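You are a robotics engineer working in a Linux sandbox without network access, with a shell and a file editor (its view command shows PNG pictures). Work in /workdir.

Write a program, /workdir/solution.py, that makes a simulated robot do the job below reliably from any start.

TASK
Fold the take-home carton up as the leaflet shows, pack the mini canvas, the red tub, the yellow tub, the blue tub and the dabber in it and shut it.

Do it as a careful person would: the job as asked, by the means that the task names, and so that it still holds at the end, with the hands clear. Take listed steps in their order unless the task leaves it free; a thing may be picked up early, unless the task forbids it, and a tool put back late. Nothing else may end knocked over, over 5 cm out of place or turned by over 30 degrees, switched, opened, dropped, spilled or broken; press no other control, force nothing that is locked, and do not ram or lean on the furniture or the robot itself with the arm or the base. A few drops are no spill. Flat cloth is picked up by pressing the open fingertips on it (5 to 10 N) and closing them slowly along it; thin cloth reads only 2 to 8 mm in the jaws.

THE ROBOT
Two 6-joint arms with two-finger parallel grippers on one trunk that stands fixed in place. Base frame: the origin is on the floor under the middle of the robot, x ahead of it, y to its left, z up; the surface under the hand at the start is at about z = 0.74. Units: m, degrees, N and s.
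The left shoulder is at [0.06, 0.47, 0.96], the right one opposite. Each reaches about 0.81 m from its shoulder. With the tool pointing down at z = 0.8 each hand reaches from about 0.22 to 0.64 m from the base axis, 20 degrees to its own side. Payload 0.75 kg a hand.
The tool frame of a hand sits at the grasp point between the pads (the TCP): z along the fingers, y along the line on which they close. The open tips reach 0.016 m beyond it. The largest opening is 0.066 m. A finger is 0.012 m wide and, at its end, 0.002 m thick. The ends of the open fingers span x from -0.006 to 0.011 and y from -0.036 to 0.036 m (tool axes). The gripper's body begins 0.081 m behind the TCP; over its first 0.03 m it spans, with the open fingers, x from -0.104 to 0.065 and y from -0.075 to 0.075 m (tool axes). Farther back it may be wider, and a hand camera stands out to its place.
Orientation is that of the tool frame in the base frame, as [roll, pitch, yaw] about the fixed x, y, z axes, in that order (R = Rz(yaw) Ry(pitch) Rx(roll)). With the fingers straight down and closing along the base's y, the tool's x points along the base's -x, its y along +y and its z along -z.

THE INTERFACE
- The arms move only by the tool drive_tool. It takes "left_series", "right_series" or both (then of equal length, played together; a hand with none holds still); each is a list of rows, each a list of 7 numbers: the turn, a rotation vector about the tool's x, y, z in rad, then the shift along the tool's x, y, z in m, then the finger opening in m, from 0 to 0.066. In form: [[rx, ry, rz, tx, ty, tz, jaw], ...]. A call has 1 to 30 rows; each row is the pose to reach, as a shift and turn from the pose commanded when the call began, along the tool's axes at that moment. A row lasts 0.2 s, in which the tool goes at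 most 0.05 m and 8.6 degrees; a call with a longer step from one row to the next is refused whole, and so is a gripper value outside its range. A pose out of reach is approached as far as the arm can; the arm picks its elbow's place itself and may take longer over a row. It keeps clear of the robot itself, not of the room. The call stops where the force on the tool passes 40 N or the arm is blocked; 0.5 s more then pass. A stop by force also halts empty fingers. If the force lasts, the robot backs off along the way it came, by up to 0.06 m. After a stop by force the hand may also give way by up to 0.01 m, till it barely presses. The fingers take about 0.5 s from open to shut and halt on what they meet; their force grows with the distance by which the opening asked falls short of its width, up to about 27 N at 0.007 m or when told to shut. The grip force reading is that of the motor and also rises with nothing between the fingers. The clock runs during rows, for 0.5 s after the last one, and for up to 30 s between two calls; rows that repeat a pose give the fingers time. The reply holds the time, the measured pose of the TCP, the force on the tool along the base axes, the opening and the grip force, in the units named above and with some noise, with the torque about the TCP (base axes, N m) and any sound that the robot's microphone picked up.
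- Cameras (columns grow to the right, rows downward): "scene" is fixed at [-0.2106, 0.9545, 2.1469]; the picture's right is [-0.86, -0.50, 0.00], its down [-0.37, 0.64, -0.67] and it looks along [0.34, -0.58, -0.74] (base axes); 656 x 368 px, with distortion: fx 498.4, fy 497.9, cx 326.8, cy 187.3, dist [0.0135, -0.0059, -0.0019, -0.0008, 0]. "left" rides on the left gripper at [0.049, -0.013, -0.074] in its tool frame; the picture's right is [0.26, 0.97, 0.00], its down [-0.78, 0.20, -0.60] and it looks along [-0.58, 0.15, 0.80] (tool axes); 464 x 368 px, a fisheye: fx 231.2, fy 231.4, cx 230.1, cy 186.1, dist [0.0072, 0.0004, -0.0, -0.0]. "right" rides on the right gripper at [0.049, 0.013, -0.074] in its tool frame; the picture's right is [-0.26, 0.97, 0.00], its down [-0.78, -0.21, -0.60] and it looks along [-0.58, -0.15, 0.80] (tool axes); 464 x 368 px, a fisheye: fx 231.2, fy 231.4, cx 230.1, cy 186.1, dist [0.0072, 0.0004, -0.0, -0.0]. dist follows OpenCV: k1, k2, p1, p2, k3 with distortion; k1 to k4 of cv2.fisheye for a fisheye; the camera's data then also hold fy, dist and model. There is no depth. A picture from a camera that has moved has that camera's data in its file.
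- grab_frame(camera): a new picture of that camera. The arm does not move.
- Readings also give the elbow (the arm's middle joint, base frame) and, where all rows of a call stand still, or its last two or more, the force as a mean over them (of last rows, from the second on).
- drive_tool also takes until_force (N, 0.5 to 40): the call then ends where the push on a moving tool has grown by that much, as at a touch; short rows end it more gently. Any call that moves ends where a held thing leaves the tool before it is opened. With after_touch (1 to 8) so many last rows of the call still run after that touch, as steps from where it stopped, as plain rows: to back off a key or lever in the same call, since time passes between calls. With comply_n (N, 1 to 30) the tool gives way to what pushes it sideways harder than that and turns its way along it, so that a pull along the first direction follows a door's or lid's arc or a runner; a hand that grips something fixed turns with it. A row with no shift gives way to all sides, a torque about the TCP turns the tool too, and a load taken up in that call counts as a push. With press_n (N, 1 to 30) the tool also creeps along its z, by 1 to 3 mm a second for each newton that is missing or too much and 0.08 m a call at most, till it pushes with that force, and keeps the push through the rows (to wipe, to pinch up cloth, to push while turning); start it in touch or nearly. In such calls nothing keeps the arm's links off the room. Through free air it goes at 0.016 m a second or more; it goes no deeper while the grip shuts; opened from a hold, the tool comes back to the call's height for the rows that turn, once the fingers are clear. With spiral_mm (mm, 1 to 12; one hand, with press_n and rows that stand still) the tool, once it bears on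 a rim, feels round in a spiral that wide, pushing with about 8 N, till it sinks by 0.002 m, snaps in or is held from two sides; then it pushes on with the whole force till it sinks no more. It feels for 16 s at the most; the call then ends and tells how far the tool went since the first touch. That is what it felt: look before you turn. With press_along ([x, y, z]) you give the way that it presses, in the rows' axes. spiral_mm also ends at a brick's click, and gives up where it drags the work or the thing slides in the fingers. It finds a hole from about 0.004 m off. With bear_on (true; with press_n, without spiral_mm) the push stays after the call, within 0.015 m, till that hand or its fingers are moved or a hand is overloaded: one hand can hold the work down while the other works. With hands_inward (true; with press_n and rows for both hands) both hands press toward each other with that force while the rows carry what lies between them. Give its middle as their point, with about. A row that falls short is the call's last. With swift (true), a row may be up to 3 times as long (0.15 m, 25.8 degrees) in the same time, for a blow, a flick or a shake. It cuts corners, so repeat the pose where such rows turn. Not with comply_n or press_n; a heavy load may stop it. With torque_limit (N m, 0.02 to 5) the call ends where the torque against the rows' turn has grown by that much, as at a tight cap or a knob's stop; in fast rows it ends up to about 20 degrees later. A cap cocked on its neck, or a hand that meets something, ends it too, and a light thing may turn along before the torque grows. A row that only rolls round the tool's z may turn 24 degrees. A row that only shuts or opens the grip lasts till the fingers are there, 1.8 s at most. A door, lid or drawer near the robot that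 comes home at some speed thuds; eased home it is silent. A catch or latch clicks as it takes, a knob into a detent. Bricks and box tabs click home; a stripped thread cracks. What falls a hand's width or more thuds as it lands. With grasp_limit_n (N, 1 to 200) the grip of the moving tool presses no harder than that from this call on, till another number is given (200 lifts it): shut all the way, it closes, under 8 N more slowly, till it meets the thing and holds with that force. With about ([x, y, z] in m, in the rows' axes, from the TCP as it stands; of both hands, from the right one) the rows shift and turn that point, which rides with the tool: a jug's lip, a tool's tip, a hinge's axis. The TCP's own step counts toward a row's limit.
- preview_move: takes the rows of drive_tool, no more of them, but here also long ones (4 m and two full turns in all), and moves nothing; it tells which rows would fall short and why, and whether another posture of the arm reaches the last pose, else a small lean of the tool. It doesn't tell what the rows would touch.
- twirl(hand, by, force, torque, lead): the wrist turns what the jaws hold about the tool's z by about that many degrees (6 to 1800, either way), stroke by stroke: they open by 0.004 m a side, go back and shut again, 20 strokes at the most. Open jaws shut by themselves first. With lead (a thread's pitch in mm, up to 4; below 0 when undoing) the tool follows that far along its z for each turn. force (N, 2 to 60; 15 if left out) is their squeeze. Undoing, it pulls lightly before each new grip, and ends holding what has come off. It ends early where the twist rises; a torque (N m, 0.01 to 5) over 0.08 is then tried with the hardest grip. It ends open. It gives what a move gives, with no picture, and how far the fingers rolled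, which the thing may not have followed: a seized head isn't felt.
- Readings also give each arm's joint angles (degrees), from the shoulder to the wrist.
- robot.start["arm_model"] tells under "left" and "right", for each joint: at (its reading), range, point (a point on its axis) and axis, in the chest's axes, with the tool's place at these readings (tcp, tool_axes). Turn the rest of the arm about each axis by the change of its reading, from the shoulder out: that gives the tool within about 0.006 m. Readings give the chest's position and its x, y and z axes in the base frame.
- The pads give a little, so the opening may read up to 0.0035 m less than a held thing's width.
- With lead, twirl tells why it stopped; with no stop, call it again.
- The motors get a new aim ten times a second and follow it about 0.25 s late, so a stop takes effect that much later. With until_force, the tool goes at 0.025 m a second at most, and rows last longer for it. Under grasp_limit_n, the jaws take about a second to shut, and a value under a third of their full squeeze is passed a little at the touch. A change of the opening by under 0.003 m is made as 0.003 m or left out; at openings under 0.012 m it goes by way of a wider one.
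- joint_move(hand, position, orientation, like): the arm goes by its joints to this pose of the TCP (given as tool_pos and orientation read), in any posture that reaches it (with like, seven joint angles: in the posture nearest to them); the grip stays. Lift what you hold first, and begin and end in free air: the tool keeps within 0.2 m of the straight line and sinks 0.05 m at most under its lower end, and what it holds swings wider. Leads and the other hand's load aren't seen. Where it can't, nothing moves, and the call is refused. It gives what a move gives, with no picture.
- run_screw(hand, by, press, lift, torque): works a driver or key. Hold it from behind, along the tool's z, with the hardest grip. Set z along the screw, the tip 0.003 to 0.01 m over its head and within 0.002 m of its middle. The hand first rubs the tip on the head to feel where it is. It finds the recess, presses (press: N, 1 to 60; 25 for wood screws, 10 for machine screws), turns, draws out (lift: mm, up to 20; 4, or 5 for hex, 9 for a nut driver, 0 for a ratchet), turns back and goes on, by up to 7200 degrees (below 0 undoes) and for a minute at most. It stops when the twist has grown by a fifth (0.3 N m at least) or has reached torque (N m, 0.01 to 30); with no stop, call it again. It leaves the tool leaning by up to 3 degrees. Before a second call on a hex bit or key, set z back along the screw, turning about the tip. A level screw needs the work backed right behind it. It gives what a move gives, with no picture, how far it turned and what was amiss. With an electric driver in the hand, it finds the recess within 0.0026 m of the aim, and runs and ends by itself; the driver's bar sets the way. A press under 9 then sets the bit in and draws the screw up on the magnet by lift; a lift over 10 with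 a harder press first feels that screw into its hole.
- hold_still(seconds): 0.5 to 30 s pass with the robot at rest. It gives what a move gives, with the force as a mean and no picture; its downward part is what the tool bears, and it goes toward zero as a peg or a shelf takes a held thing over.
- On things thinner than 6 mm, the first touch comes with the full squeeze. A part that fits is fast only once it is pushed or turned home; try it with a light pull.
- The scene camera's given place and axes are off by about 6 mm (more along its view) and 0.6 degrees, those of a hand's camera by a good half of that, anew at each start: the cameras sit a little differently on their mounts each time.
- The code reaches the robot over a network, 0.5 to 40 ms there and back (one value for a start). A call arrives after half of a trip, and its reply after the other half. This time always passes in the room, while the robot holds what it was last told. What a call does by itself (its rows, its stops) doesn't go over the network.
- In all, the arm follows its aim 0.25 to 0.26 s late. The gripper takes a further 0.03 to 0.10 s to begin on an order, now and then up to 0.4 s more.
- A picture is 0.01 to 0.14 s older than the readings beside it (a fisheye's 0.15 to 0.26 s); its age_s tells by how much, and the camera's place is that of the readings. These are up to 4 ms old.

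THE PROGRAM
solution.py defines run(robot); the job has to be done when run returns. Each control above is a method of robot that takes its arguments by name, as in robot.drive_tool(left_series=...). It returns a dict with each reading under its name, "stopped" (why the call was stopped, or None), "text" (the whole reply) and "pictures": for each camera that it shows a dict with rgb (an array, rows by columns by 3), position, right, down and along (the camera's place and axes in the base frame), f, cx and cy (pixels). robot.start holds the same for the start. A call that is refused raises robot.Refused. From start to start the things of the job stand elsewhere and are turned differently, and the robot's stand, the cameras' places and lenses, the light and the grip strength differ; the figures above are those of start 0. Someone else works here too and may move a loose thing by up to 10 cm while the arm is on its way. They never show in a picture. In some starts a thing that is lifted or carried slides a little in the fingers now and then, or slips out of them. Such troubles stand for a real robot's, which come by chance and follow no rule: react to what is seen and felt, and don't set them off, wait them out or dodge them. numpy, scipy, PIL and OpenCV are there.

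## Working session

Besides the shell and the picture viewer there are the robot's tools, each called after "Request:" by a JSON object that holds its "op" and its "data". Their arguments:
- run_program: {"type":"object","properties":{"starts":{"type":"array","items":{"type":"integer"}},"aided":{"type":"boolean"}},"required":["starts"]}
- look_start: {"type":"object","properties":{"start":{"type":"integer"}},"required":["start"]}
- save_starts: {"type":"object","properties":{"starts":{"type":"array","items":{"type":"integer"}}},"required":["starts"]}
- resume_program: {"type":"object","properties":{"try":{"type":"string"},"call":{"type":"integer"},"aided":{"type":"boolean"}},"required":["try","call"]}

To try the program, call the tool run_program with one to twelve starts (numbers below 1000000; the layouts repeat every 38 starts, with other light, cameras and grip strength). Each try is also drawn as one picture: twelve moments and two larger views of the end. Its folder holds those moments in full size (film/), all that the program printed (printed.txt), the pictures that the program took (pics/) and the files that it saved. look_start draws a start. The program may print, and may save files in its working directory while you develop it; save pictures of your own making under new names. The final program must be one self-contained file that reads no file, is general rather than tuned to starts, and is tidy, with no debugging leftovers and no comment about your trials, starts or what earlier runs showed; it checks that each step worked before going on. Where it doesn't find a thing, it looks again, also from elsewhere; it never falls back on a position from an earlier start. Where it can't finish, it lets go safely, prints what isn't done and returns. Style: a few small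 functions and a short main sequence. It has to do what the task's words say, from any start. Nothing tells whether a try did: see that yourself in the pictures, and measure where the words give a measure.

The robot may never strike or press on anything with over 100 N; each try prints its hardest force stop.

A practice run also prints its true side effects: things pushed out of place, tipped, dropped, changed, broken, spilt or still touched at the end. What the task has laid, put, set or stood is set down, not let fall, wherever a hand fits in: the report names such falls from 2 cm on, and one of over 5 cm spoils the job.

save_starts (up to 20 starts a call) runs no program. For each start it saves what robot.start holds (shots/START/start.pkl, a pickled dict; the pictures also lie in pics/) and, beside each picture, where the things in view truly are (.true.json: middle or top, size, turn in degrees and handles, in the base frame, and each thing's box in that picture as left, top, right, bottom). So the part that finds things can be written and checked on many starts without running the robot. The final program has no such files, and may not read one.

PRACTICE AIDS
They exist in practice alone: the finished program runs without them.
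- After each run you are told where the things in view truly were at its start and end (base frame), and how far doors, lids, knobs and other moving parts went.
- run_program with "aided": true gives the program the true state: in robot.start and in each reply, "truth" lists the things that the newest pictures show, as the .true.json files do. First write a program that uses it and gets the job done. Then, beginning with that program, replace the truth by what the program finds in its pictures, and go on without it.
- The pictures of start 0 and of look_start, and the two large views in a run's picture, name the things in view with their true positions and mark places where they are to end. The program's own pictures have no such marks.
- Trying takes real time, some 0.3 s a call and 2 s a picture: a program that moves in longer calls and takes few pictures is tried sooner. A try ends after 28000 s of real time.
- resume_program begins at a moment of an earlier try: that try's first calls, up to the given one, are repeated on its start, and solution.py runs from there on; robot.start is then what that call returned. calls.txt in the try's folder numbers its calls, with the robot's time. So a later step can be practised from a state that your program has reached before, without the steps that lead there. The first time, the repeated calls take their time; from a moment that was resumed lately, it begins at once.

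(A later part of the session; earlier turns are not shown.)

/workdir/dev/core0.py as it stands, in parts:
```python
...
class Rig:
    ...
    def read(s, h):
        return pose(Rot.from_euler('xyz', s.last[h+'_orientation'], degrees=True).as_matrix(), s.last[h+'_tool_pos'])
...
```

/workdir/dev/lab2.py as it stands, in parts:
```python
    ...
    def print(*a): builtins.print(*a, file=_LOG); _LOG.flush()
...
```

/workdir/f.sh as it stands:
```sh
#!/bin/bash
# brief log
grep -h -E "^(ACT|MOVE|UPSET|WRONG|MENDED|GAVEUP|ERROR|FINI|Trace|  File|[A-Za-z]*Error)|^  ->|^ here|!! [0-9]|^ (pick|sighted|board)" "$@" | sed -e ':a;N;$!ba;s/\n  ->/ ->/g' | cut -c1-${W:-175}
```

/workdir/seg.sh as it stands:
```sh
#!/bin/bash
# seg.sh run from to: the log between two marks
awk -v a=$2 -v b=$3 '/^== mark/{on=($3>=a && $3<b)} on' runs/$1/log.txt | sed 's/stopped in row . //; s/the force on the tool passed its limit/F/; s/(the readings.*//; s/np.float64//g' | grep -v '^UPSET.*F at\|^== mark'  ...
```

```bash
cd /workdir; for s in 20 21 22 23 24 25 26 27 28 29 30 31; do echo "$s acts $(grep -c '^ACT' runs/058_start$s/log.txt) moves $(grep -c '^MOVE' runs/058_start$s/log.txt) upsets $(grep -c '^UPSET' runs/058_start$s/log.txt) wrong $(grep -c '^WRONG' runs/058_start$s/log.txt) $(grep -E 'GAVEUP|FINISHED|ERROR' runs/058_start$s/log.txt)"; done; cat g.sh; ./g.sh 058_start23 | cut -c1-170 | tail -120
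```

```text
20 acts 31 moves 5 upsets 0 wrong 1 FINISHED
21 acts 35 moves 7 upsets 2 wrong 0 FINISHED
22 acts 31 moves 6 upsets 0 wrong 2 FINISHED
23 acts 37 moves 8 upsets 1 wrong 0 GAVEUP the back wall failed time after time
24 acts 40 moves 8 upsets 8 wrong 0 FINISHED
25 acts 52 moves 6 upsets 18 wrong 28 GAVEUP the lid failed time after time
26 acts 36 moves 5 upsets 4 wrong 0 FINISHED
27 acts 32 moves 4 upsets 0 wrong 2 FINISHED
28 acts 34 moves 7 upsets 2 wrong 0 FINISHED
29 acts 31 moves 7 upsets 0 wrong 0 FINISHED
30 acts 31 moves 7 upsets 1 wrong 0 FINISHED
31 acts 31 moves 6 upsets 0 wrong 0 FINISHED
#!/bin/bash
# very brief log
W=${W:-400} ./f.sh runs/$1/log.txt | sed 's/stopped in row [0-9]* //; s/the force on the tool passed its limit/F/; s/(the readings[^)]*)//; s/; the commanded pose is now the measured one//; s/np.float64//g; s/ hand)/)/; s/\[ */[/; s/  */ /g; s/0\.\([0-9][0-9][0-9]\)/.\1/g; s/start_flap/sf/; s/^ACT //; s/fold_ear/fe/; s/the carton does not look as expected/UNEXP/' | grep -v '^ *!! [0-9]* .*F at\|^ board' | sed 's/^ here \([^;]*\);.*/ here \1/' | cut -c1-${C:-130}
 here -72.0
MOVE slide [.384 -0.05 ] -15 -> 18 t=30 [ .388 -.052] -16
sideR lift 6.2 -> 64 t=83 [.392 -.055] -17 sideR=53(52)
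sideR lay 11.4
MENDED bearR -11 3 -0.4 -> 81 t=108 [.393 -.057] -18 sideR=79(80)
sideL lift 3.6 -> 117 t=150 [.393 -.059] -17 sideL=51(51)
sideL lay 4.1 -> 135 t=173 [.395 -.059] -17 sideL=77(79)
 here 0.2
MOVE carry [.384 -0.05 ] -4 -> 145 t=190 [ .385 -.051] -5
fearR fe 9.7 -> 162 t=211 [.385 -0.05 ] -6 fearR=75(74)
 here -4.1
MOVE carry [.424 -0.05 ] -14 -> 172 t=248 [ .419 -.055] -15
fearL fe 2.9 -> 188 t=268 [.423 -.054] -14 sideL=73(74) fearL=79(78)
 here -57.4
MOVE carry [.384 -0.05 ] -4 -> 197 t=288 [ 0.38 -0.05] -4 sideR=73(75)
bearR fe 4.9 -> 216 t=312 [.379 -.051] -4 sideR=79(79) bearR=97(97)
 here -9.2
MOVE carry [.404 -0.07 ] -14 -> 226 t=341 [ .403 -.067] -15
 here -1.8
MOVE carry [.404 -0.07 ] -14 -> 236 t=370 [ .408 -.069] -13
bearL fe 4.9 -> 254 t=394 [.408 -.071] -13 bearL=96(96)
front lift 10.7 -> 290 t=439 [.405 -.069] -13 front=47(46)
front crease_lip 3.5 -> 303 t=462 [.405 -0.07 ] -13 front=17(16) top=64(56) inner=-8(1)
front roll_front 7.7
 !! 336 (right): the held thing left the tool; 
 !! 348 heard: click, click -> 353 t=530 [0.41 -0.07] -13 front=88(90) top=90(80) inner=90(99) sideL=90(nan) fearL=90(90) sideR=92
 here -38.8
MOVE carry [.424 -.135] 9 -> 363 t=546 [ .423 -.133] 10 top=89(80) inner=89(99)
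wingR lift 7.6 -> 400 t=587 [.421 -.131] 10 wingR=53(52)
wingR lay 4.1 -> 419 t=610 [.421 -.132] 10 wingR=96(96)
wingL lift 1.6
 !! 435 left hand out of reach: row 6 (row 6: the arm would meet the other arm; short by .003 m and 0.0 degrees)
UPSET 435 a pose was out of reach
 !! 438 right hand out of reach: row 1 (row 1: the arm would meet the other arm; short by .045 m and 5.0 degrees)
 !! 443 left hand out of reach: row 1 (row 1: the arm would meet the other arm; short by .037 m and 5.0 degrees)
 here 1.5
wingL lift 1.5 -> 485 t=689 [.441 -.136] 3 wingL=50(51)
wingL lay 4.6 -> 505 t=712 [.441 -.136] 3 wingL=96(95)
flap lift 5.9 -> 549 t=759 [.438 -.136] 2 flap=63(66)
 here -29.8
MOVE carry [.404 -.085] 0 -> 559 t=774 [ .402 -.083] 0 top=89(80) inner=89(99)
back lift_lid 8.8 -> 576 t=795 [.406 -.083] 0 top=89(80) inner=89(99) back=8(nan)
back raise_back 9.5 -> 594 t=822 [.403 -.076] -1 top=89(80) inner=89(99) lid=-5(nan) flap=58(nan) sideR=88(89)
back lift_lid 12.5 -> 611 t=844 [.399 -0.08 ] -2 top=89(80) inner=89(99) lid=2(nan) flap=52(56)
back raise_back 10.3 -> 628 t=868 [.399 -.079] -1 top=89(80) inner=89(99) lid=-3(nan)
back lift_lid 9.4 -> 645 t=891 [.399 -.083] -1 top=88(80) inner=88(99) flap=58(61) wingR=91(nan)
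back raise_back 10.3 -> 663 t=916 [.401 -.077] -1 top=89(80) inner=89(99)
back lift_lid 11.7 -> 680 t=938 [.397 -.081] -1 top=88(80) inner=88(99) lid=3(nan)
back raise_back 10.1 -> 698 t=963 [.394 -.079] -1 top=89(80) inner=89(99) back=4(nan) lid=-4(nan) wingL=92(nan)
back lift_lid 13.2 -> 716 t=988 [.394 -.084] -2 top=90(80) inner=89(99) lid=3(nan) flap=53(56)
back raise_back 9.6 -> 735 t=1015 [.393 -0.08 ] -2 top=89(80) inner=89(99) lid=-3(nan)
back lift_lid 13.6 -> 752 t=1037 [.391 -.085] -2 top=90(80) inner=90(99) lid=2(nan)
back raise_back 10.3 -> 769 t=1061 [0.39 -0.08] -3 top=89(80) inner=89(99) lid=-4(nan)
back lift_lid 13.6 -> 786 t=1083 [.391 -.085] -2 top=90(80) inner=90(99) back=9(nan)
back raise_back 10.4 -> 804 t=1108 [.392 -0.08 ] -2 top=91(80) inner=91(99)
back lift_lid 13.4 -> 821 t=1131 [.397 -.084] -1 top=89(80) inner=89(99)
back raise_back 9.5 -> 839 t=1158 [.394 -.077] -1 top=89(80) inner=90(99) back=5(nan)
back lift_lid 13.4 -> 856 t=1181 [.393 -.081] -2 top=88(80) inner=88(99) lid=3(nan) wingR=95(nan)
back raise_back 10.1 -> 873 t=1205 [0.39 -.077] -2 top=89(80) inner=89(99) lid=-1(nan)
back lift_lid 11.6 -> 890 t=1229 [0.39 -.078] -3 top=92(80) inner=92(99)
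back raise_back 9.7 -> 907 t=1255 [.387 -.076] -3 top=89(80) inner=89(99)
GAVEUP the back wall failed time after time
```

```bash
cd /workdir; W=220 ./seg.sh 058_start23 545 665; tail -5 runs/058_start23/printed.txt
```

```text
 here -29.8; (0,0,0) 9.3
MOVE carry [ 0.404 -0.085] 0
 stances sideL r along 20 lean 8 tilt 0 side 1 score 13.9;
 see 551 r 0.89 0.89x230 top+9 inner-10
 see 559 lr 0.89 0.84x117 0.89x364 top+8 inner-10
  -> 559 t=774 [ 0.402 -0.083] 0 top=89(80) inner=89(99)
ACT back lift_lid 8.8
 stances flap l along 0 lean -8 tilt 0 side 1 score 8.8; sideL r along -30 lean 0 tilt 0 side 1 score 14.8;
 see 562 lr 0.84 0.83x155 0.84x388 top+8 inner-10
 see 565 l 0.85 0.85x153 top+8 inner-10
 #570 grip /8 | l [7 335 20] e[2 -1 -1] F[-4 0 2] gap 2.3/14 | hold 15 | flap=65 | [0.397, -0.084, 0.741] 0.0 0
 #571 lid /8 | l [5 306 114] e[-0 -5 4] F[7 -3 0] gap 2.3/13 | hold 19 | lid=4 | [0.396, -0.085, 0.741] 0.0 0
 see 576 lr 0.89 0.90x161 0.89x444 top+9 inner-9
  -> 576 t=795 [ 0.406 -0.083] 0 top=89(80) inner=89(99) back=8(nan)
ACT back raise_back 9.5
 stances back l along 0 lean 0 tilt 0 side 1 score 14.2; sideL r along -30 lean -30 tilt 0 side -1 score 9.5;
 see 579 lr 0.84 0.81x199 0.84x356 top+9 inner-9
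 see 583 l 0.80 0.80x190 top+9 inner-9
 #586 raise /10 | l [-3 194 189] e[-3 6 1] F[-2 1 -3] gap 0.0/26 | hold 19 | | [0.403, -0.083, 0.741] 1.0 0
 #587 raise /10 | l [-5 102 76] e[-5 -5 2] F[-6 6 3] gap 0.0/26 | hold 17 | back=6 | [0.403, -0.083, 0.741] 1.0 0
 #588 raise /10 | l [-2 89 74] e[-2 -7 4] F[-8 6 3] gap 0.0/26 | hold 18 | | [0.403, -0.083, 0.741] 1.0 0
 see 594 lr 0.83 0.83x278 0.83x456 top+9 inner-9 mm+7
  -> 594 t=822 [ 0.403 -0.076] -1 top=89(80) inner=89(99) lid=-5(nan) flap=58(nan) sideR=88(89)
ACT back lift_lid 12.5
 stances flap l along 0 lean -8 tilt 0 side 1 score 12.5; sideL r along -30 lean 0 tilt 0 side -1 score 14.6;
 see 597 lr 0.78 0.78x154 0.78x251 top+9 inner-9 flap+5
 see 600 l 0.80 0.80x156 top+9 inner-9 flap+5
 #605 grip /8 | l [4 336 32] e[-1 -2 -2] F[-3 -0 -0] gap 2.3/15 | hold 16 | lid=-4 flap=56 | [0.399, -0.083, 0.741] 0.0 0
 #606 lid /8 | l [5 302 128] e[0 -5 4] F[6 -3 -1] gap 2.3/14 | hold 17 | lid=3 | [0.399, -0.084, 0.741] 0.0 0
 see 611 lr 0.91 0.91x176 0.91x286 top+9 inner-10
  -> 611 t=844 [ 0.399 -0.08 ] -2 top=89(80) inner=89(99) lid=2(nan) flap=52(56)
ACT back raise_back 10.3
 stances back l along 0 lean 8 tilt 0 side 1 score 13.4; sideL r along -30 lean -30 tilt 0 side -1 score 10.3;
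 see 614 lr 0.84 0.83x263 0.84x417 top+8 inner-10
 see 617 l 0.82 0.82x245 top+8 inner-10
 #620 raise /9 | l [-4 194 191] e[0 6 2] F[-1 1 -4] gap 0.0/24 | hold 16 | | [0.395, -0.085, 0.741] 0.0 0
 #621 raise /9 | l [-8 101 77] e[-3 -6 2] F[-8 6 4] gap 0.0/24 | hold 15 | | [0.395, -0.085, 0.741] 0.0 0
 #622 raise /10 | l [-6 89 75] e[-1 -7 4] F[-8 7 3] gap 0.0/24 | hold 17 | | [0.395, -0.085, 0.741] 0.0 0
 see 628 lr 0.84 0.83x253 0.84x426 top+9 inner-10
  -> 628 t=868 [ 0.399 -0.079] -1 top=89(80) inner=89(99) lid=-3(nan)
ACT back lift_lid 9.4
 stances flap l along 0 lean -8 tilt 0 side 1 score 9.4; sideL r along -30 lean -15 tilt 0 side -1 score 14.3;
 see 631 lr 0.88 0.85x162 0.88x257 top+9 inner-10
 see 634 l 0.84 0.84x159 top+9 inner-10
 #639 grip /9 | l [6 338 32] e[2 -1 -1] F[-1 1 4] gap 2.3/14 | hold 17 | lid=-4 flap=54 | [0.395, -0.084, 0.741] 0.0 0
 #640 lid /9 | l [5 304 128] e[0 -4 5] F[5 -2 -0] gap 2.6/13 | hold 17 | lid=3 | [0.394, -0.086, 0.741] 0.0 0
 see 645 lr 0.90 0.88x186 0.90x327 top+7 inner-11 flap-4
  -> 645 t=891 [ 0.399 -0.083] -1 top=88(80) inner=88(99) flap=58(61) wingR=91(nan)
ACT back raise_back 10.3
 stances back l along 0 lean -8 tilt 0 side 1 score 13.3; sideL r along -30 lean -30 tilt 0 side -1 score 10.3;
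 see 648 lr 0.83 0.79x193 0.83x340 top+7 inner-11
 see 652 l 0.78 0.78x187 top+7 inner-11
 #655 raise /8 | l [8 193 194] e[3 4 5] F[-0 3 -4] gap 0.0/26 | hold 22 | | [0.395, -0.085, 0.741] 0.0 0
 #656 raise /8 | l [-0 101 76] e[-5 -5 2] F[-6 6 3] gap 0.0/25 | hold 20 | | [0.395, -0.085, 0.741] 0.0 0
 #657 raise /8 | l [2 89 75] e[-3 -7 4] F[-5 7 3] gap 0.0/26 | hold 19 | | [0.395, -0.085, 0.741] 0.0 0
 see 663 lr 0.86 0.86x214 0.86x392 top+9 inner-9 mm+9
  -> 663 t=916 [ 0.401 -0.077] -1 top=89(80) inner=89(99)
ACT back lift_lid 11.7
 stances flap l along 0 lean -8 tilt 0 side 1 score 11.7; sideL r along -30 lean 15 tilt 0 side -1 score 13.9;
 see 666 lr 0.83 0.78x152 0.83x255 top+9 inner-9 flap+4
 see 669 l 0.81 0.81x152 top+9 inner-9 flap+4
 #674 grip /7 | l [5 336 31] e[1 -2 -1] F[1 -2 1] gap 2.3/14 | hold 16 | lid=-4 flap=55 | [0.396, -0.084, 0.741] 0.0 0
 #675 lid /7 | l [5 302 126] e[0 -6 4] F[6 -3 -1] gap 2.3/13 | hold 17 | lid=3 | [0.395, -0.085, 0.741] 0.0 0
 see 680 lr 0.91 0.90x173 0.91x293 top+7 inner-10
  -> 680 t=938 [ 0.397 -0.081] -1 top=88(80) inner=88(99) lid=3(nan)
```

View /workdir/runs/058_start23/film.png

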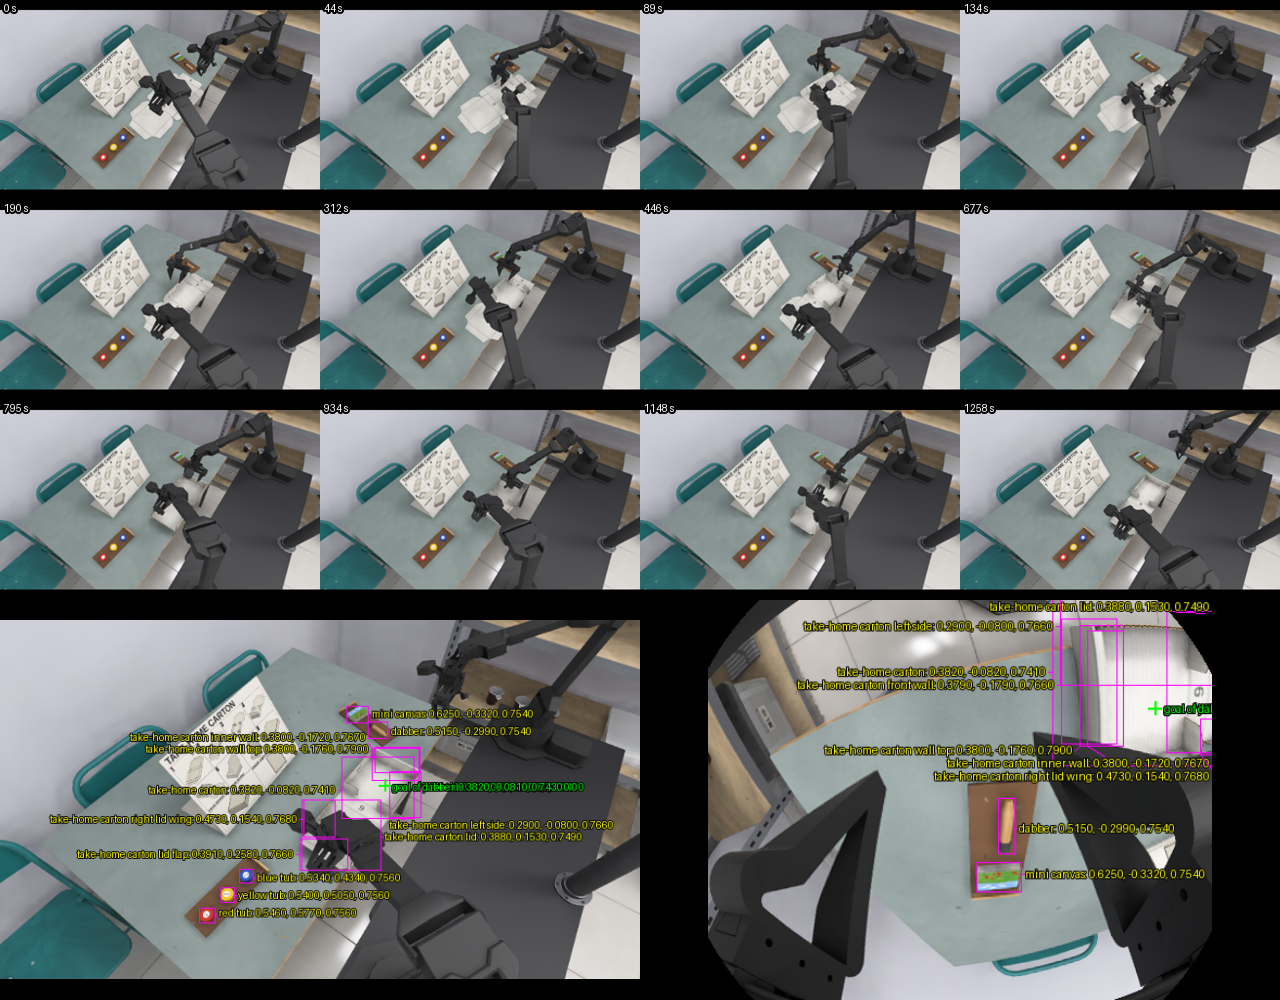

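```bash
cd /workdir; cat > scratch/backs.py <<'E'
import re,glob,sys
for run in sys.argv[1:]:
  for d in sorted(glob.glob(f'/workdir/runs/{run}_*')):
    try: L=open(d+'/log.txt').read().split('\n')
    except: continue
    out=[];on=False;cur={}
    for l in L:
        if l.startswith(('ACT','MOVE','DONE','GAVEUP')):
            on=l.startswith('ACT back')
            if on: out.append('|| '+l.split()[2][:5])
        if on and l.startswith(' #'):
            s=' '.join(re.findall(r'(?:back|lid|flap)=-?\d+',l)).replace('back=','b').replace('lid=','l').replace('flap=','f')
            if s: out.append('['+s+']')
        if on and l.startswith('  ->'):
            out.append('-> '+' '.join(re.findall(r'(?:back|lid|flap)=-?\d+',l)).replace('back=','b').replace('lid=','l').replace('flap=','f'))
        if on and l.startswith('UPSET'): out.append('UPSET')
    print(d[-11:].split('_')[-1][-3:],' '.join(out)[:230])
E
python3 scratch/backs.py 055 056 057 058
```

```text
t45 || lift_ [l38 f71] [l11 f64] -> l25 f62 || raise [l63] [b17 l106] [b20 l113] -> b36
t77 || lift_ [l3] -> b6 || raise UPSET ->  || raise [l14] [b79 l7] [b91] -> b25 l12 f73
t81 || lift_ [l2] -> b5 || raise [l13] [b81 l5] [b91 l7] -> b35 f75
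t82 || lift_ [l2 f64] -> b10 || raise [l12 f68] [b80 l6] [b91] -> b34
t83 || lift_ [l2 f66] -> b8 || raise [l13 f69] [b76 l5] [b88] -> b31 f73
t85 || lift_ [l2 f62] -> b8 f60 || raise [l11 f67] [b81 l6] [b91 l7] -> b34 f70
t86 || lift_ [l10] -> l6 || raise [l28] [b79 l19] [b90] -> b37
t87 || lift_ [l12] -> l8 || raise [l32] [b74 l25] [b84] -> b37 f76
t89 || lift_ [l10 f71] -> b5 l5 || raise [l35 f69] [b71 l23] [b86] -> b33 l15 f74
t92 || lift_ [l2 f65] -> b6 f62 || raise [l12 f68] [b84 l6] [b91 l8] -> b29 l7 f69
t93 || lift_ [l2 f66] -> b10 || raise [l12 f68] [b80 l5] [b91] -> b35 f72
t94 || lift_ [l2 f67] -> b6 || raise [l12 f69] [b79 l6] [b89] -> b34
t95 || lift_ [l3] -> b6 f61 || raise [l13] [b80 l5] [b91] -> b33 f69
121 || lift_ [l2 f68] -> b8 f65 || raise [l12 f71] [b81 l5] [b91 l9] -> b35 f74
124 || lift_ [l8] -> b6 || raise [l22] [b73 l14] [b88] -> b34 l7 f74
t76 || lift_ [l2 f62] -> b9 f60 || raise [l12 f66] [b82 l6] [b91 l11] -> b36 f69
t78 || lift_ [l2 f64] -> b10 || raise [l12 f68] [b80 l5] [b91] -> b34
t79 || lift_ [l3 f64] -> b7 || raise [l14 f56] [b77 l6] [b89] -> l31 || raise UPSET -> l30 || raise [b19] -> b18 l-0 || raise [b87] [b91 l9] -> b39
t80 || lift_ [l2 f64] -> b6 f61 || raise [l12 f68] [b83 l6] [b91 l8] -> b32 f70
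t81 || lift_ [f65] [l2] -> b7 f62 || raise [l12 f67] [b85 l6] [b91 l10] -> b34 f69
t84 || lift_ [l2 f64] -> b7 || raise [l12 f67] [b80 l6] [b91] -> b35 f71
t88 || lift_ [l2 f66] -> b10 || raise [l12 f69] [b80 l6] [b90] -> b35 f74
t89 || lift_ [l2 f66] -> b10 || raise [l12 f68] [b80 l6] [b90] -> b35 f72
t90 || lift_ [l2 f64] -> b9 || raise [l12 f66] [b80 l5] [b91] -> b33
t91 || lift_ [l2 f63] -> b7 || raise [l12 f66] [b79 l5] [b89] -> b33
t20 || lift_ [l2 f66] -> b10 || raise [l12 f70] [b79 l5] [b91] -> b30 l4 f72
t21 || lift_ [f65] [l6 f68] -> b6 || raise [l19] [b75 l12] [b86] -> b28 l11 f72
t22 || lift_ [l2 f64] -> b9 || raise [l12 f68] [b81 l6] [b91] -> b34 f72
t23 || lift_ [f65] [l4] -> b8 || raise [b6] -> l-5 f58 || lift_ [l-4 f56] [l3] -> l2 f52 || raise -> l-3 || lift_ [l-4 f54] [l3] -> f58 || raise ->  || lift_ [l-4 f55] [l3] -> l3 || raise -> b4 l-4 || lift_ [l-4 f57] [l3] -> l3 f53 ||
t24 || lift_ [l3] -> b8 || raise [l13] [b82 l6] [b91 l8] -> b34
t25 || lift_ [l2 f67] -> b7 f64 || raise [l12 f70] [b82 l5] [b91 l12] -> b35 f73
t26 || lift_ [l3] -> b5 || raise [l13] [b81 l5] [b91 l8] -> b34 f71
t27 || lift_ [f66] [l2 f64] -> b9 || raise [l12 f68] [b81 l6] [b91 l9] -> b33 f72
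t28 || lift_ [l2 f62] -> b9 f59 || raise [l12 f64] [b83 l5] [b91 l8] -> b32 f66
t29 || lift_ [f62] [l3 f58] -> b7 || raise [l12 f68] [b80 l6] [b91 l9] -> b30 l6 f62
t30 || lift_ [l2 f64] -> b8 f61 || raise [l12 f68] [b82 l5] [b91 l11] -> b34 f71
t31 || lift_ [l2 f66] -> b8 || raise [l12 f69] [b81 l6] [b91 l8] -> b35 f73
```

```bash
cd /workdir; ./g.sh 058_start25 | cut -c1-150 | awk '/DONE 1/{on=1} on' | head -90
```

```text
(no output)
```

```bash
cd /workdir; ./g.sh 058_start25 | cut -c1-150 | awk '/back lift_lid/{on=1} on' | head -70
```

```text
back lift_lid 9.3 -> 551 t=702 [0.39 -.085] 0 top=90(81) inner=90(98) back=7(nan) flap=64(67)
back raise_back 3.3 -> 569 t=730 [.392 -0.08 ] -1 top=91(81) inner=92(98) back=35(nan) flap=73(70)
mini canvas search 4
 sighted mini canvas 0.12 [.2975 .1825 0.74 ] 90 true [.571, -.368, .754] -95.0
 sighted mini canvas 0.47 [.575 -.355 .746] -90 true [.571, -.368, .754] -95.0
 sighted red tub 0.60 [0.49 .3675 .746 ] 0 true [.496, .365, .756] -35.0
 sighted red tub -0.05 [.3175 -.4225 0.74 ] 0 true [.496, .365, .756] -35.0
 sighted yellow tub 0.64 [.5325 .4275 .746 ] 0 true [.537, .425, .756] 5.0
 sighted yellow tub 0.06 [.555 -0.37 .746] 0 true [.537, .425, .756] 5.0
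 sighted blue tub 0.61 [.5725 .485 .746 ] 0 true [.578, .484, .756] 45.0
 sighted blue tub -0.05 [.3175 -.4225 0.74 ] 0 true [.578, .484, .756] 45.0
 sighted dabber 0.15 [.7025 .655 0.74 ] 180 true [.457, -.353, .754] -5.0
 sighted dabber 0.46 [.465 -0.34 .746] -6 true [.457, -.353, .754] -5.0 -> 572 t=734 [ .393 -.079] -1 top=92(81) inner=92(98)
mini canvas pick 14.4
 pick mini canvas right lean 0 take 13.5 put 14.4
 sighted mini canvas 0.64 [.573 -.357 .746] -90 true [.571, -.368, .754] -95.0
 sighted mini canvas 0.67 [.571 -0.36 .746] -96 true [.571, -.368, .754] -95.0 -> 581 t=745 [ .393 -.079] -1 top=92(81) inner=92(9
mini canvas place 4
 sighted mini canvas 0.69 [.3506 -.1165 .7428] 0 true [.351, -.124, .751] 0.0 -> 590 t=753 [ .391 -.079] 0 top=92(81) inner=92(98)
red tub pick 10.2
 pick red tub left lean -27 take 13.8 put 12.9
 sighted red tub 0.58 [.492 .3715 .746 ] 0 true [.496, .365, .756] -35.0
 sighted red tub 0.59 [.492 .3705 .746 ] 0 true [.496, .365, .756] -35.0 -> 599 t=762 [ .391 -.079] 0 top=92(81) inner=92(98)
red tub place 4
 sighted red tub 0.53 [.3904 -.0625 .7428] 0 true [.389, -0.07, .753] -167.0 -> 608 t=771 [ .392 -0.08 ] 0 top=91(81) inner=92(98)
yellow tub pick 10.0
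 pick yellow tub left lean -15 take 14.0 put 11.5
 sighted yellow tub 0.54 [.5265 .4375 .746 ] 0 true [.537, .425, .756] 5.0
 sighted yellow tub 0.55 [.5275 .4365 .746 ] 0 true [.537, .425, .756] 5.0 -> 617 t=783 [ .392 -0.08 ] 0 top=91(81) inner=92(98)
yellow tub place 4
 sighted yellow tub 0.52 [.3454 -.0234 .7428] 0 true [.344, -.031, .753] 36.0 -> 626 t=792 [ .392 -0.08 ] 0 top=91(81) inner=92(98
blue tub pick 6.0
 pick blue tub left lean -15 take 14.9 put 7.5
 sighted blue tub 0.54 [.5665 .495 .746 ] 0 true [.578, .484, .756] 45.0
 sighted blue tub 0.55 [.5655 .494 .746 ] 0 true [.578, .484, .756] 45.0 -> 635 t=803 [ .392 -0.08 ] 0 top=91(81) inner=92(98)
blue tub place 4
 sighted blue tub 0.51 [.4312 -.0236 .7428] 0 true [.429, -.035, .753] -25.0 -> 644 t=812 [ .391 -.079] 0 top=91(81)
dabber pick 13.8
 pick dabber right lean 0 take 14.9 put 13.8
 sighted dabber 0.64 [.461 -.348 .746] -6 true [.456, -.354, .754] -5.0
 sighted dabber 0.68 [.462 -0.35 .746] -6 true [.456, -.354, .754] -5.0 -> 654 t=825 [ .391 -.079] 0 top=91(81) inner=92(98)
dabber place 4
 sighted dabber 0.63 [.4408 -.1072 .7428] 90 true [.437, -.121, .751] 89.0 -> 663 t=833 [ .391 -0.08 ] 0 top=91(81) inner=92(98)
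lid shut 13.4
WRONG 678 {'mm': 32} -> 691 t=863 [.388 -.117] -4 back=54(59) lid=54(51) flap=81(nan)
lid shut 12.9
WRONG 704 {'lid': 25} -> 712 t=889 [.385 -.126] -3 lid=50(58) bearL=96(89) bearR=95(89)
lid shut 12.1
WRONG 715 {'flap': 85}
UPSET 723 the lid is blocked
WRONG 730 {'flap': 85} -> 730 t=908 [.392 -.132] -2 lid=58(58) flap=78(-7)
lid shut 12.4
WRONG 733 {'flap': 85}
UPSET 741 the lid is blocked
WRONG 748 {'flap': 85} -> 748 t=927 [.396 -.141] -2 back=49(nan) flap=78(-7)
lid shut 12.3
WRONG 751 {'flap': 84}
UPSET 758 the lid is blocked
WRONG 765 {'flap': 84} -> 765 t=945 [.403 -.139] -4 flap=77(-7) wingL=91(92)
lid shut 12.1
UPSET 775 the lid is blocked
WRONG 782 {'flap': 84} -> 782 t=963 [.404 -.138] -8 front=92(89) flap=77(-7)
lid shut 9.6
UPSET 792 the lid is blocked
WRONG 799 {'flap': 84} -> 799 t=982 [.403 -.138] -9 back=53(nan) flap=77(-7)
lid shut 13.3
UPSET 809 the lid is blocked
WRONG 816 {'flap': 84} -> 816 t=1000 [.405 -0.14 ] -10 flap=77(-7)
lid shut 13.3
UPSET 826 the lid is blocked
```

```bash
cd /workdir; cat scratch/looks.py; ls runs/058_start23 runs/058_start23/pics | head -30; sed -n 572,596p runs/058_start23/calls.txt | cut -c1-200
```

```text
exec(open('/workdir/scratch/nw.py').read())
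run=sys.argv[1]; ns=[int(a) for a in sys.argv[2:]]; ims=[]
for e in rd(run):
    if e['n'] in ns:
        vs=[mkview(p) for p in e['pics']]
        best=max((revive(Belief,b).seeing(vs) for b in e['beliefs']),key=lambda b:b.score)
        for v in vs:
            B=best.fitted(v); ims.append(overlay(v,B,f"{e['n']} {v.hand} {B.share:.2f}"))
sheet(ims,3)
runs/058_start23:
calls.txt
film
film.png
log.pkl
log.txt
pics
printed.txt
solution.py
states.pkl

runs/058_start23/pics:
000_left.json
000_left.png
000_right.json
000_right.png
000_scene.json
000_scene.png
002_left.json
002_left.png
003_right.json
003_right.png
005_left.json
005_left.png
006_right.json
006_right.png
009_right.json
009_right.png
010_left.json
010_left.png
572 791.7 s drive_tool
573 793.1 s drive_tool
574 794.8 s drive_tool
575 795.0 s grab_frame
576 795.1 s grab_frame
577 799.5 s drive_tool
578 799.8 s grab_frame
579 799.8 s grab_frame
580 803.0 s drive_tool
581 803.7 s drive_tool
582 804.4 s drive_tool
583 804.6 s grab_frame
584 806.7 s drive_tool
585 807.4 s drive_tool
586 809.7 s drive_tool
587 811.6 s drive_tool
588 812.3 s drive_tool
589 815.4 s hold_still
590 818.5 s drive_tool
591 820.0 s drive_tool
592 821.5 s drive_tool
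593 821.8 s grab_frame
594 821.8 s grab_frame
595 825.1 s drive_tool
596 825.4 s grab_frame
```

```bash
cd /workdir; W=230 ./seg.sh 058_start25 663 730; python3 scratch/looks.py 058_start25 666 678 691 694 704 712
```

```text
ACT lid shut 13.4
 stances front r along 0 lean 0 tilt 0 side -1 score 13.4; back l along 0 lean 0 tilt 0 side 1 score 14.5;
 see 666 rl 0.73 0.69x238 0.73x470 top+10 inner-6 flap+4 mm+14
 #671 swing | l [-2 188 188] e[-0 2 0] F[-1 0 -5] gap 0.0/25 | hold 30 | front=91 top=84 inner=95 lid=3 | [0.395, -0.082, 0.741] 0.0 0
 #672 swing | l [-3 105 70] e[-2 1 -4] F[-5 6 3] gap 0.0/25 | hold 31 | back=82 lid=5 | [0.395, -0.082, 0.741] 0.0 0
 #673 swing | l [4 69 90] e[5 7 -3] F[-6 10 1] gap 0.0/26 | hold 31 | back=91 lid=31 | [0.395, -0.082, 0.742] 0.0 0
 #674 swing | l [-5 73 56] e[-3 -2 -4] F[-5 6 5] gap 64.5/0 | hold 31 | top=86 inner=93 lid=58 | [0.395, -0.082, 0.741] 0.0 0
 #675 swing | l [-5 70 50] e[-3 -1 -3] F[-5 7 5] gap 64.5/1 | hold 30 | lid=66 | [0.395, -0.082, 0.741] 0.0 0
 see 678 lr 0.51 0.24x50 0.51x182 top+5 lid+4 flap+4 mm+32 yaw+5
WRONG 678 {'mm': 32}
 see 678 lr 0.80 0.78x48 0.80x199 top+5 flap+6 mm+7
 #680 first | r [1 -80 160] e[1 -1 3] F[0 -0 -6] gap 0.0/26 | hold 5 | back=88 lid=53 | [0.387, -0.108, 0.741] -6.0 0
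 #681 tuck | r [-1 -63 130] e[-1 6 2] F[-4 -5 3] gap 0.0/25 | l [-6 95 52] e[0 -1 -0] F[3 -2 -2] gap 64.0/0 | back=85 lid=58 flap=100 | [0.385, -0.107, 0.741] -7.0 0
 #682 tuck | r [5 -82 66] e[4 -5 -1] F[1 -13  4] gap 0.0/26 | l [1 73 41] e[2 2 8] F[-11 24 16] gap 63.2/0 | back=91 lid=73 flap=118 | [0.391, -0.114, 0.741] -6.0 0
 #683 tuck | r [5 -89 44] e[5 -6 -1] F[1 -16  9] gap 0.0/26 | l [3 70 35] e[4 -1 10] F[-9 24 24] gap 63.4/0 | flap=111 bearL=98 bearR=98 | [0.392, -0.116, 0.741] -6.0 0
 #684 tuck | r [5 -89 44] e[5 -4 -1] F[1 -7 5] gap 0.0/26 | l [2 71 35] e[3 0 1] F[5 2 13] gap 64.9/2 | | [0.392, -0.116, 0.741] -6.0 0
 #685 in | r [-52 -139 120] e[-2 3 3] F[5 4 -3] gap 65.9/0 | hold 5 | back=89 lid=82 flap=68 bearL=96 bearR=95 | [0.391, -0.119, 0.741] -6.0 0
 see 687 lr 0.76 0.80x46 0.76x195 top+4 flap-4 mm+8
 #688 off | l [-3 114 77] e[-2 -1 -7] F[8 -7 -3] gap 64.0/0 | back=63 lid=53 bearL=94 | [0.389, -0.122, 0.741] -6.0 0
 see 691 lr 0.84 0.80x28 0.84x263 back-5
  -> 691 t=863 [ 0.388 -0.117] -4 back=54(59) lid=54(51) flap=81(nan)
ACT lid shut 12.9
 stances front r along 0 lean -8 tilt 0 side -1 score 12.9; back l along 0 lean 8 tilt 0 side 1 score 13.9;
 see 694 rl 0.80 0.85x264 0.80x303 lid+9 flap+17
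 #699 swing | l [-12 102 67] e[-5 -3 -4] F[-8 8 1] gap 64.0/0 | hold 4 | back=74 lid=57 | [0.388, -0.123, 0.741] -5.0 0
 #700 swing | l [-10 78 51] e[-3 3 -7] F[-9 9 3] gap 64.5/1 | hold 3 | back=91 lid=60 flap=65 | [0.389, -0.123, 0.741] -5.0 0
 #701 swing | l [-9 77 48] e[-2 4 -4] F[-9 12 5] gap 64.5/1 | hold 2 | lid=65 | [0.389, -0.123, 0.741] -5.0 0
 see 704 lr 0.69 0.57x70 0.69x209 lid+25 flap+17 mm+12
WRONG 704 {'lid': 25}
 #706 home | l [-7 69 25] e[0 -2 -6] F[1 -2 6] gap 64.7/2 | r [-2 -66 50] e[3 1 3] F[-1 -2 13] gap 0.0/26 | back=88 lid=92 flap=-44 bearL=89 | [0.391, -0.135, 0.741] -5.0 0
 #709 off | l [-6 112 84] e[1 -3 6] F[10 -9 -4] gap 64.0/0 | back=59 lid=58 bearR=89 | [0.39, -0.135, 0.741] -5.0 0
 see 712 lr 0.86 0.66x34 0.86x247 back+4 lid-8 bearL+7 bearR+6 mm+11
  -> 712 t=889 [ 0.385 -0.126] -3 lid=50(58) bearL=96(89) bearR=95(89)
ACT lid shut 12.1
 stances front r along 0 lean 8 tilt 0 side -1 score 12.1; back l along 0 lean 0 tilt 0 side 1 score 14.8;
 see 715 rl 0.80 0.82x186 0.80x219 lid-8 flap+85 mm+11
WRONG 715 {'flap': 85}
 #720 swing | l [-0 104 70] e[0 1 -2] F[-8 10 4] gap 64.0/0 | hold 6 | back=63 lid=61 bearL=100 | [0.393, -0.137, 0.741] -6.0 0
 #721 swing | l [19 89 70] e[19 14 9] F[-11 21 16] gap 64.0/0 | hold 11 | back=67 bearL=111 | [0.407, -0.149, 0.741] -9.0 0
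 #722 swing | l [23 85 70] e[23 14 17] F[-12 27 23] gap 63.6/0 | hold 13 | lid=60 bearL=117 wingL=94 | [0.411, -0.152, 0.741] -11.0 0
UPSET 723 the lid is blocked
 see 730 lr 0.81 0.77x37 0.81x221 flap+85
WRONG 730 {'flap': 85}
  -> 730 t=908 [ 0.392 -0.132] -2 lid=58(58) flap=78(-7)
```

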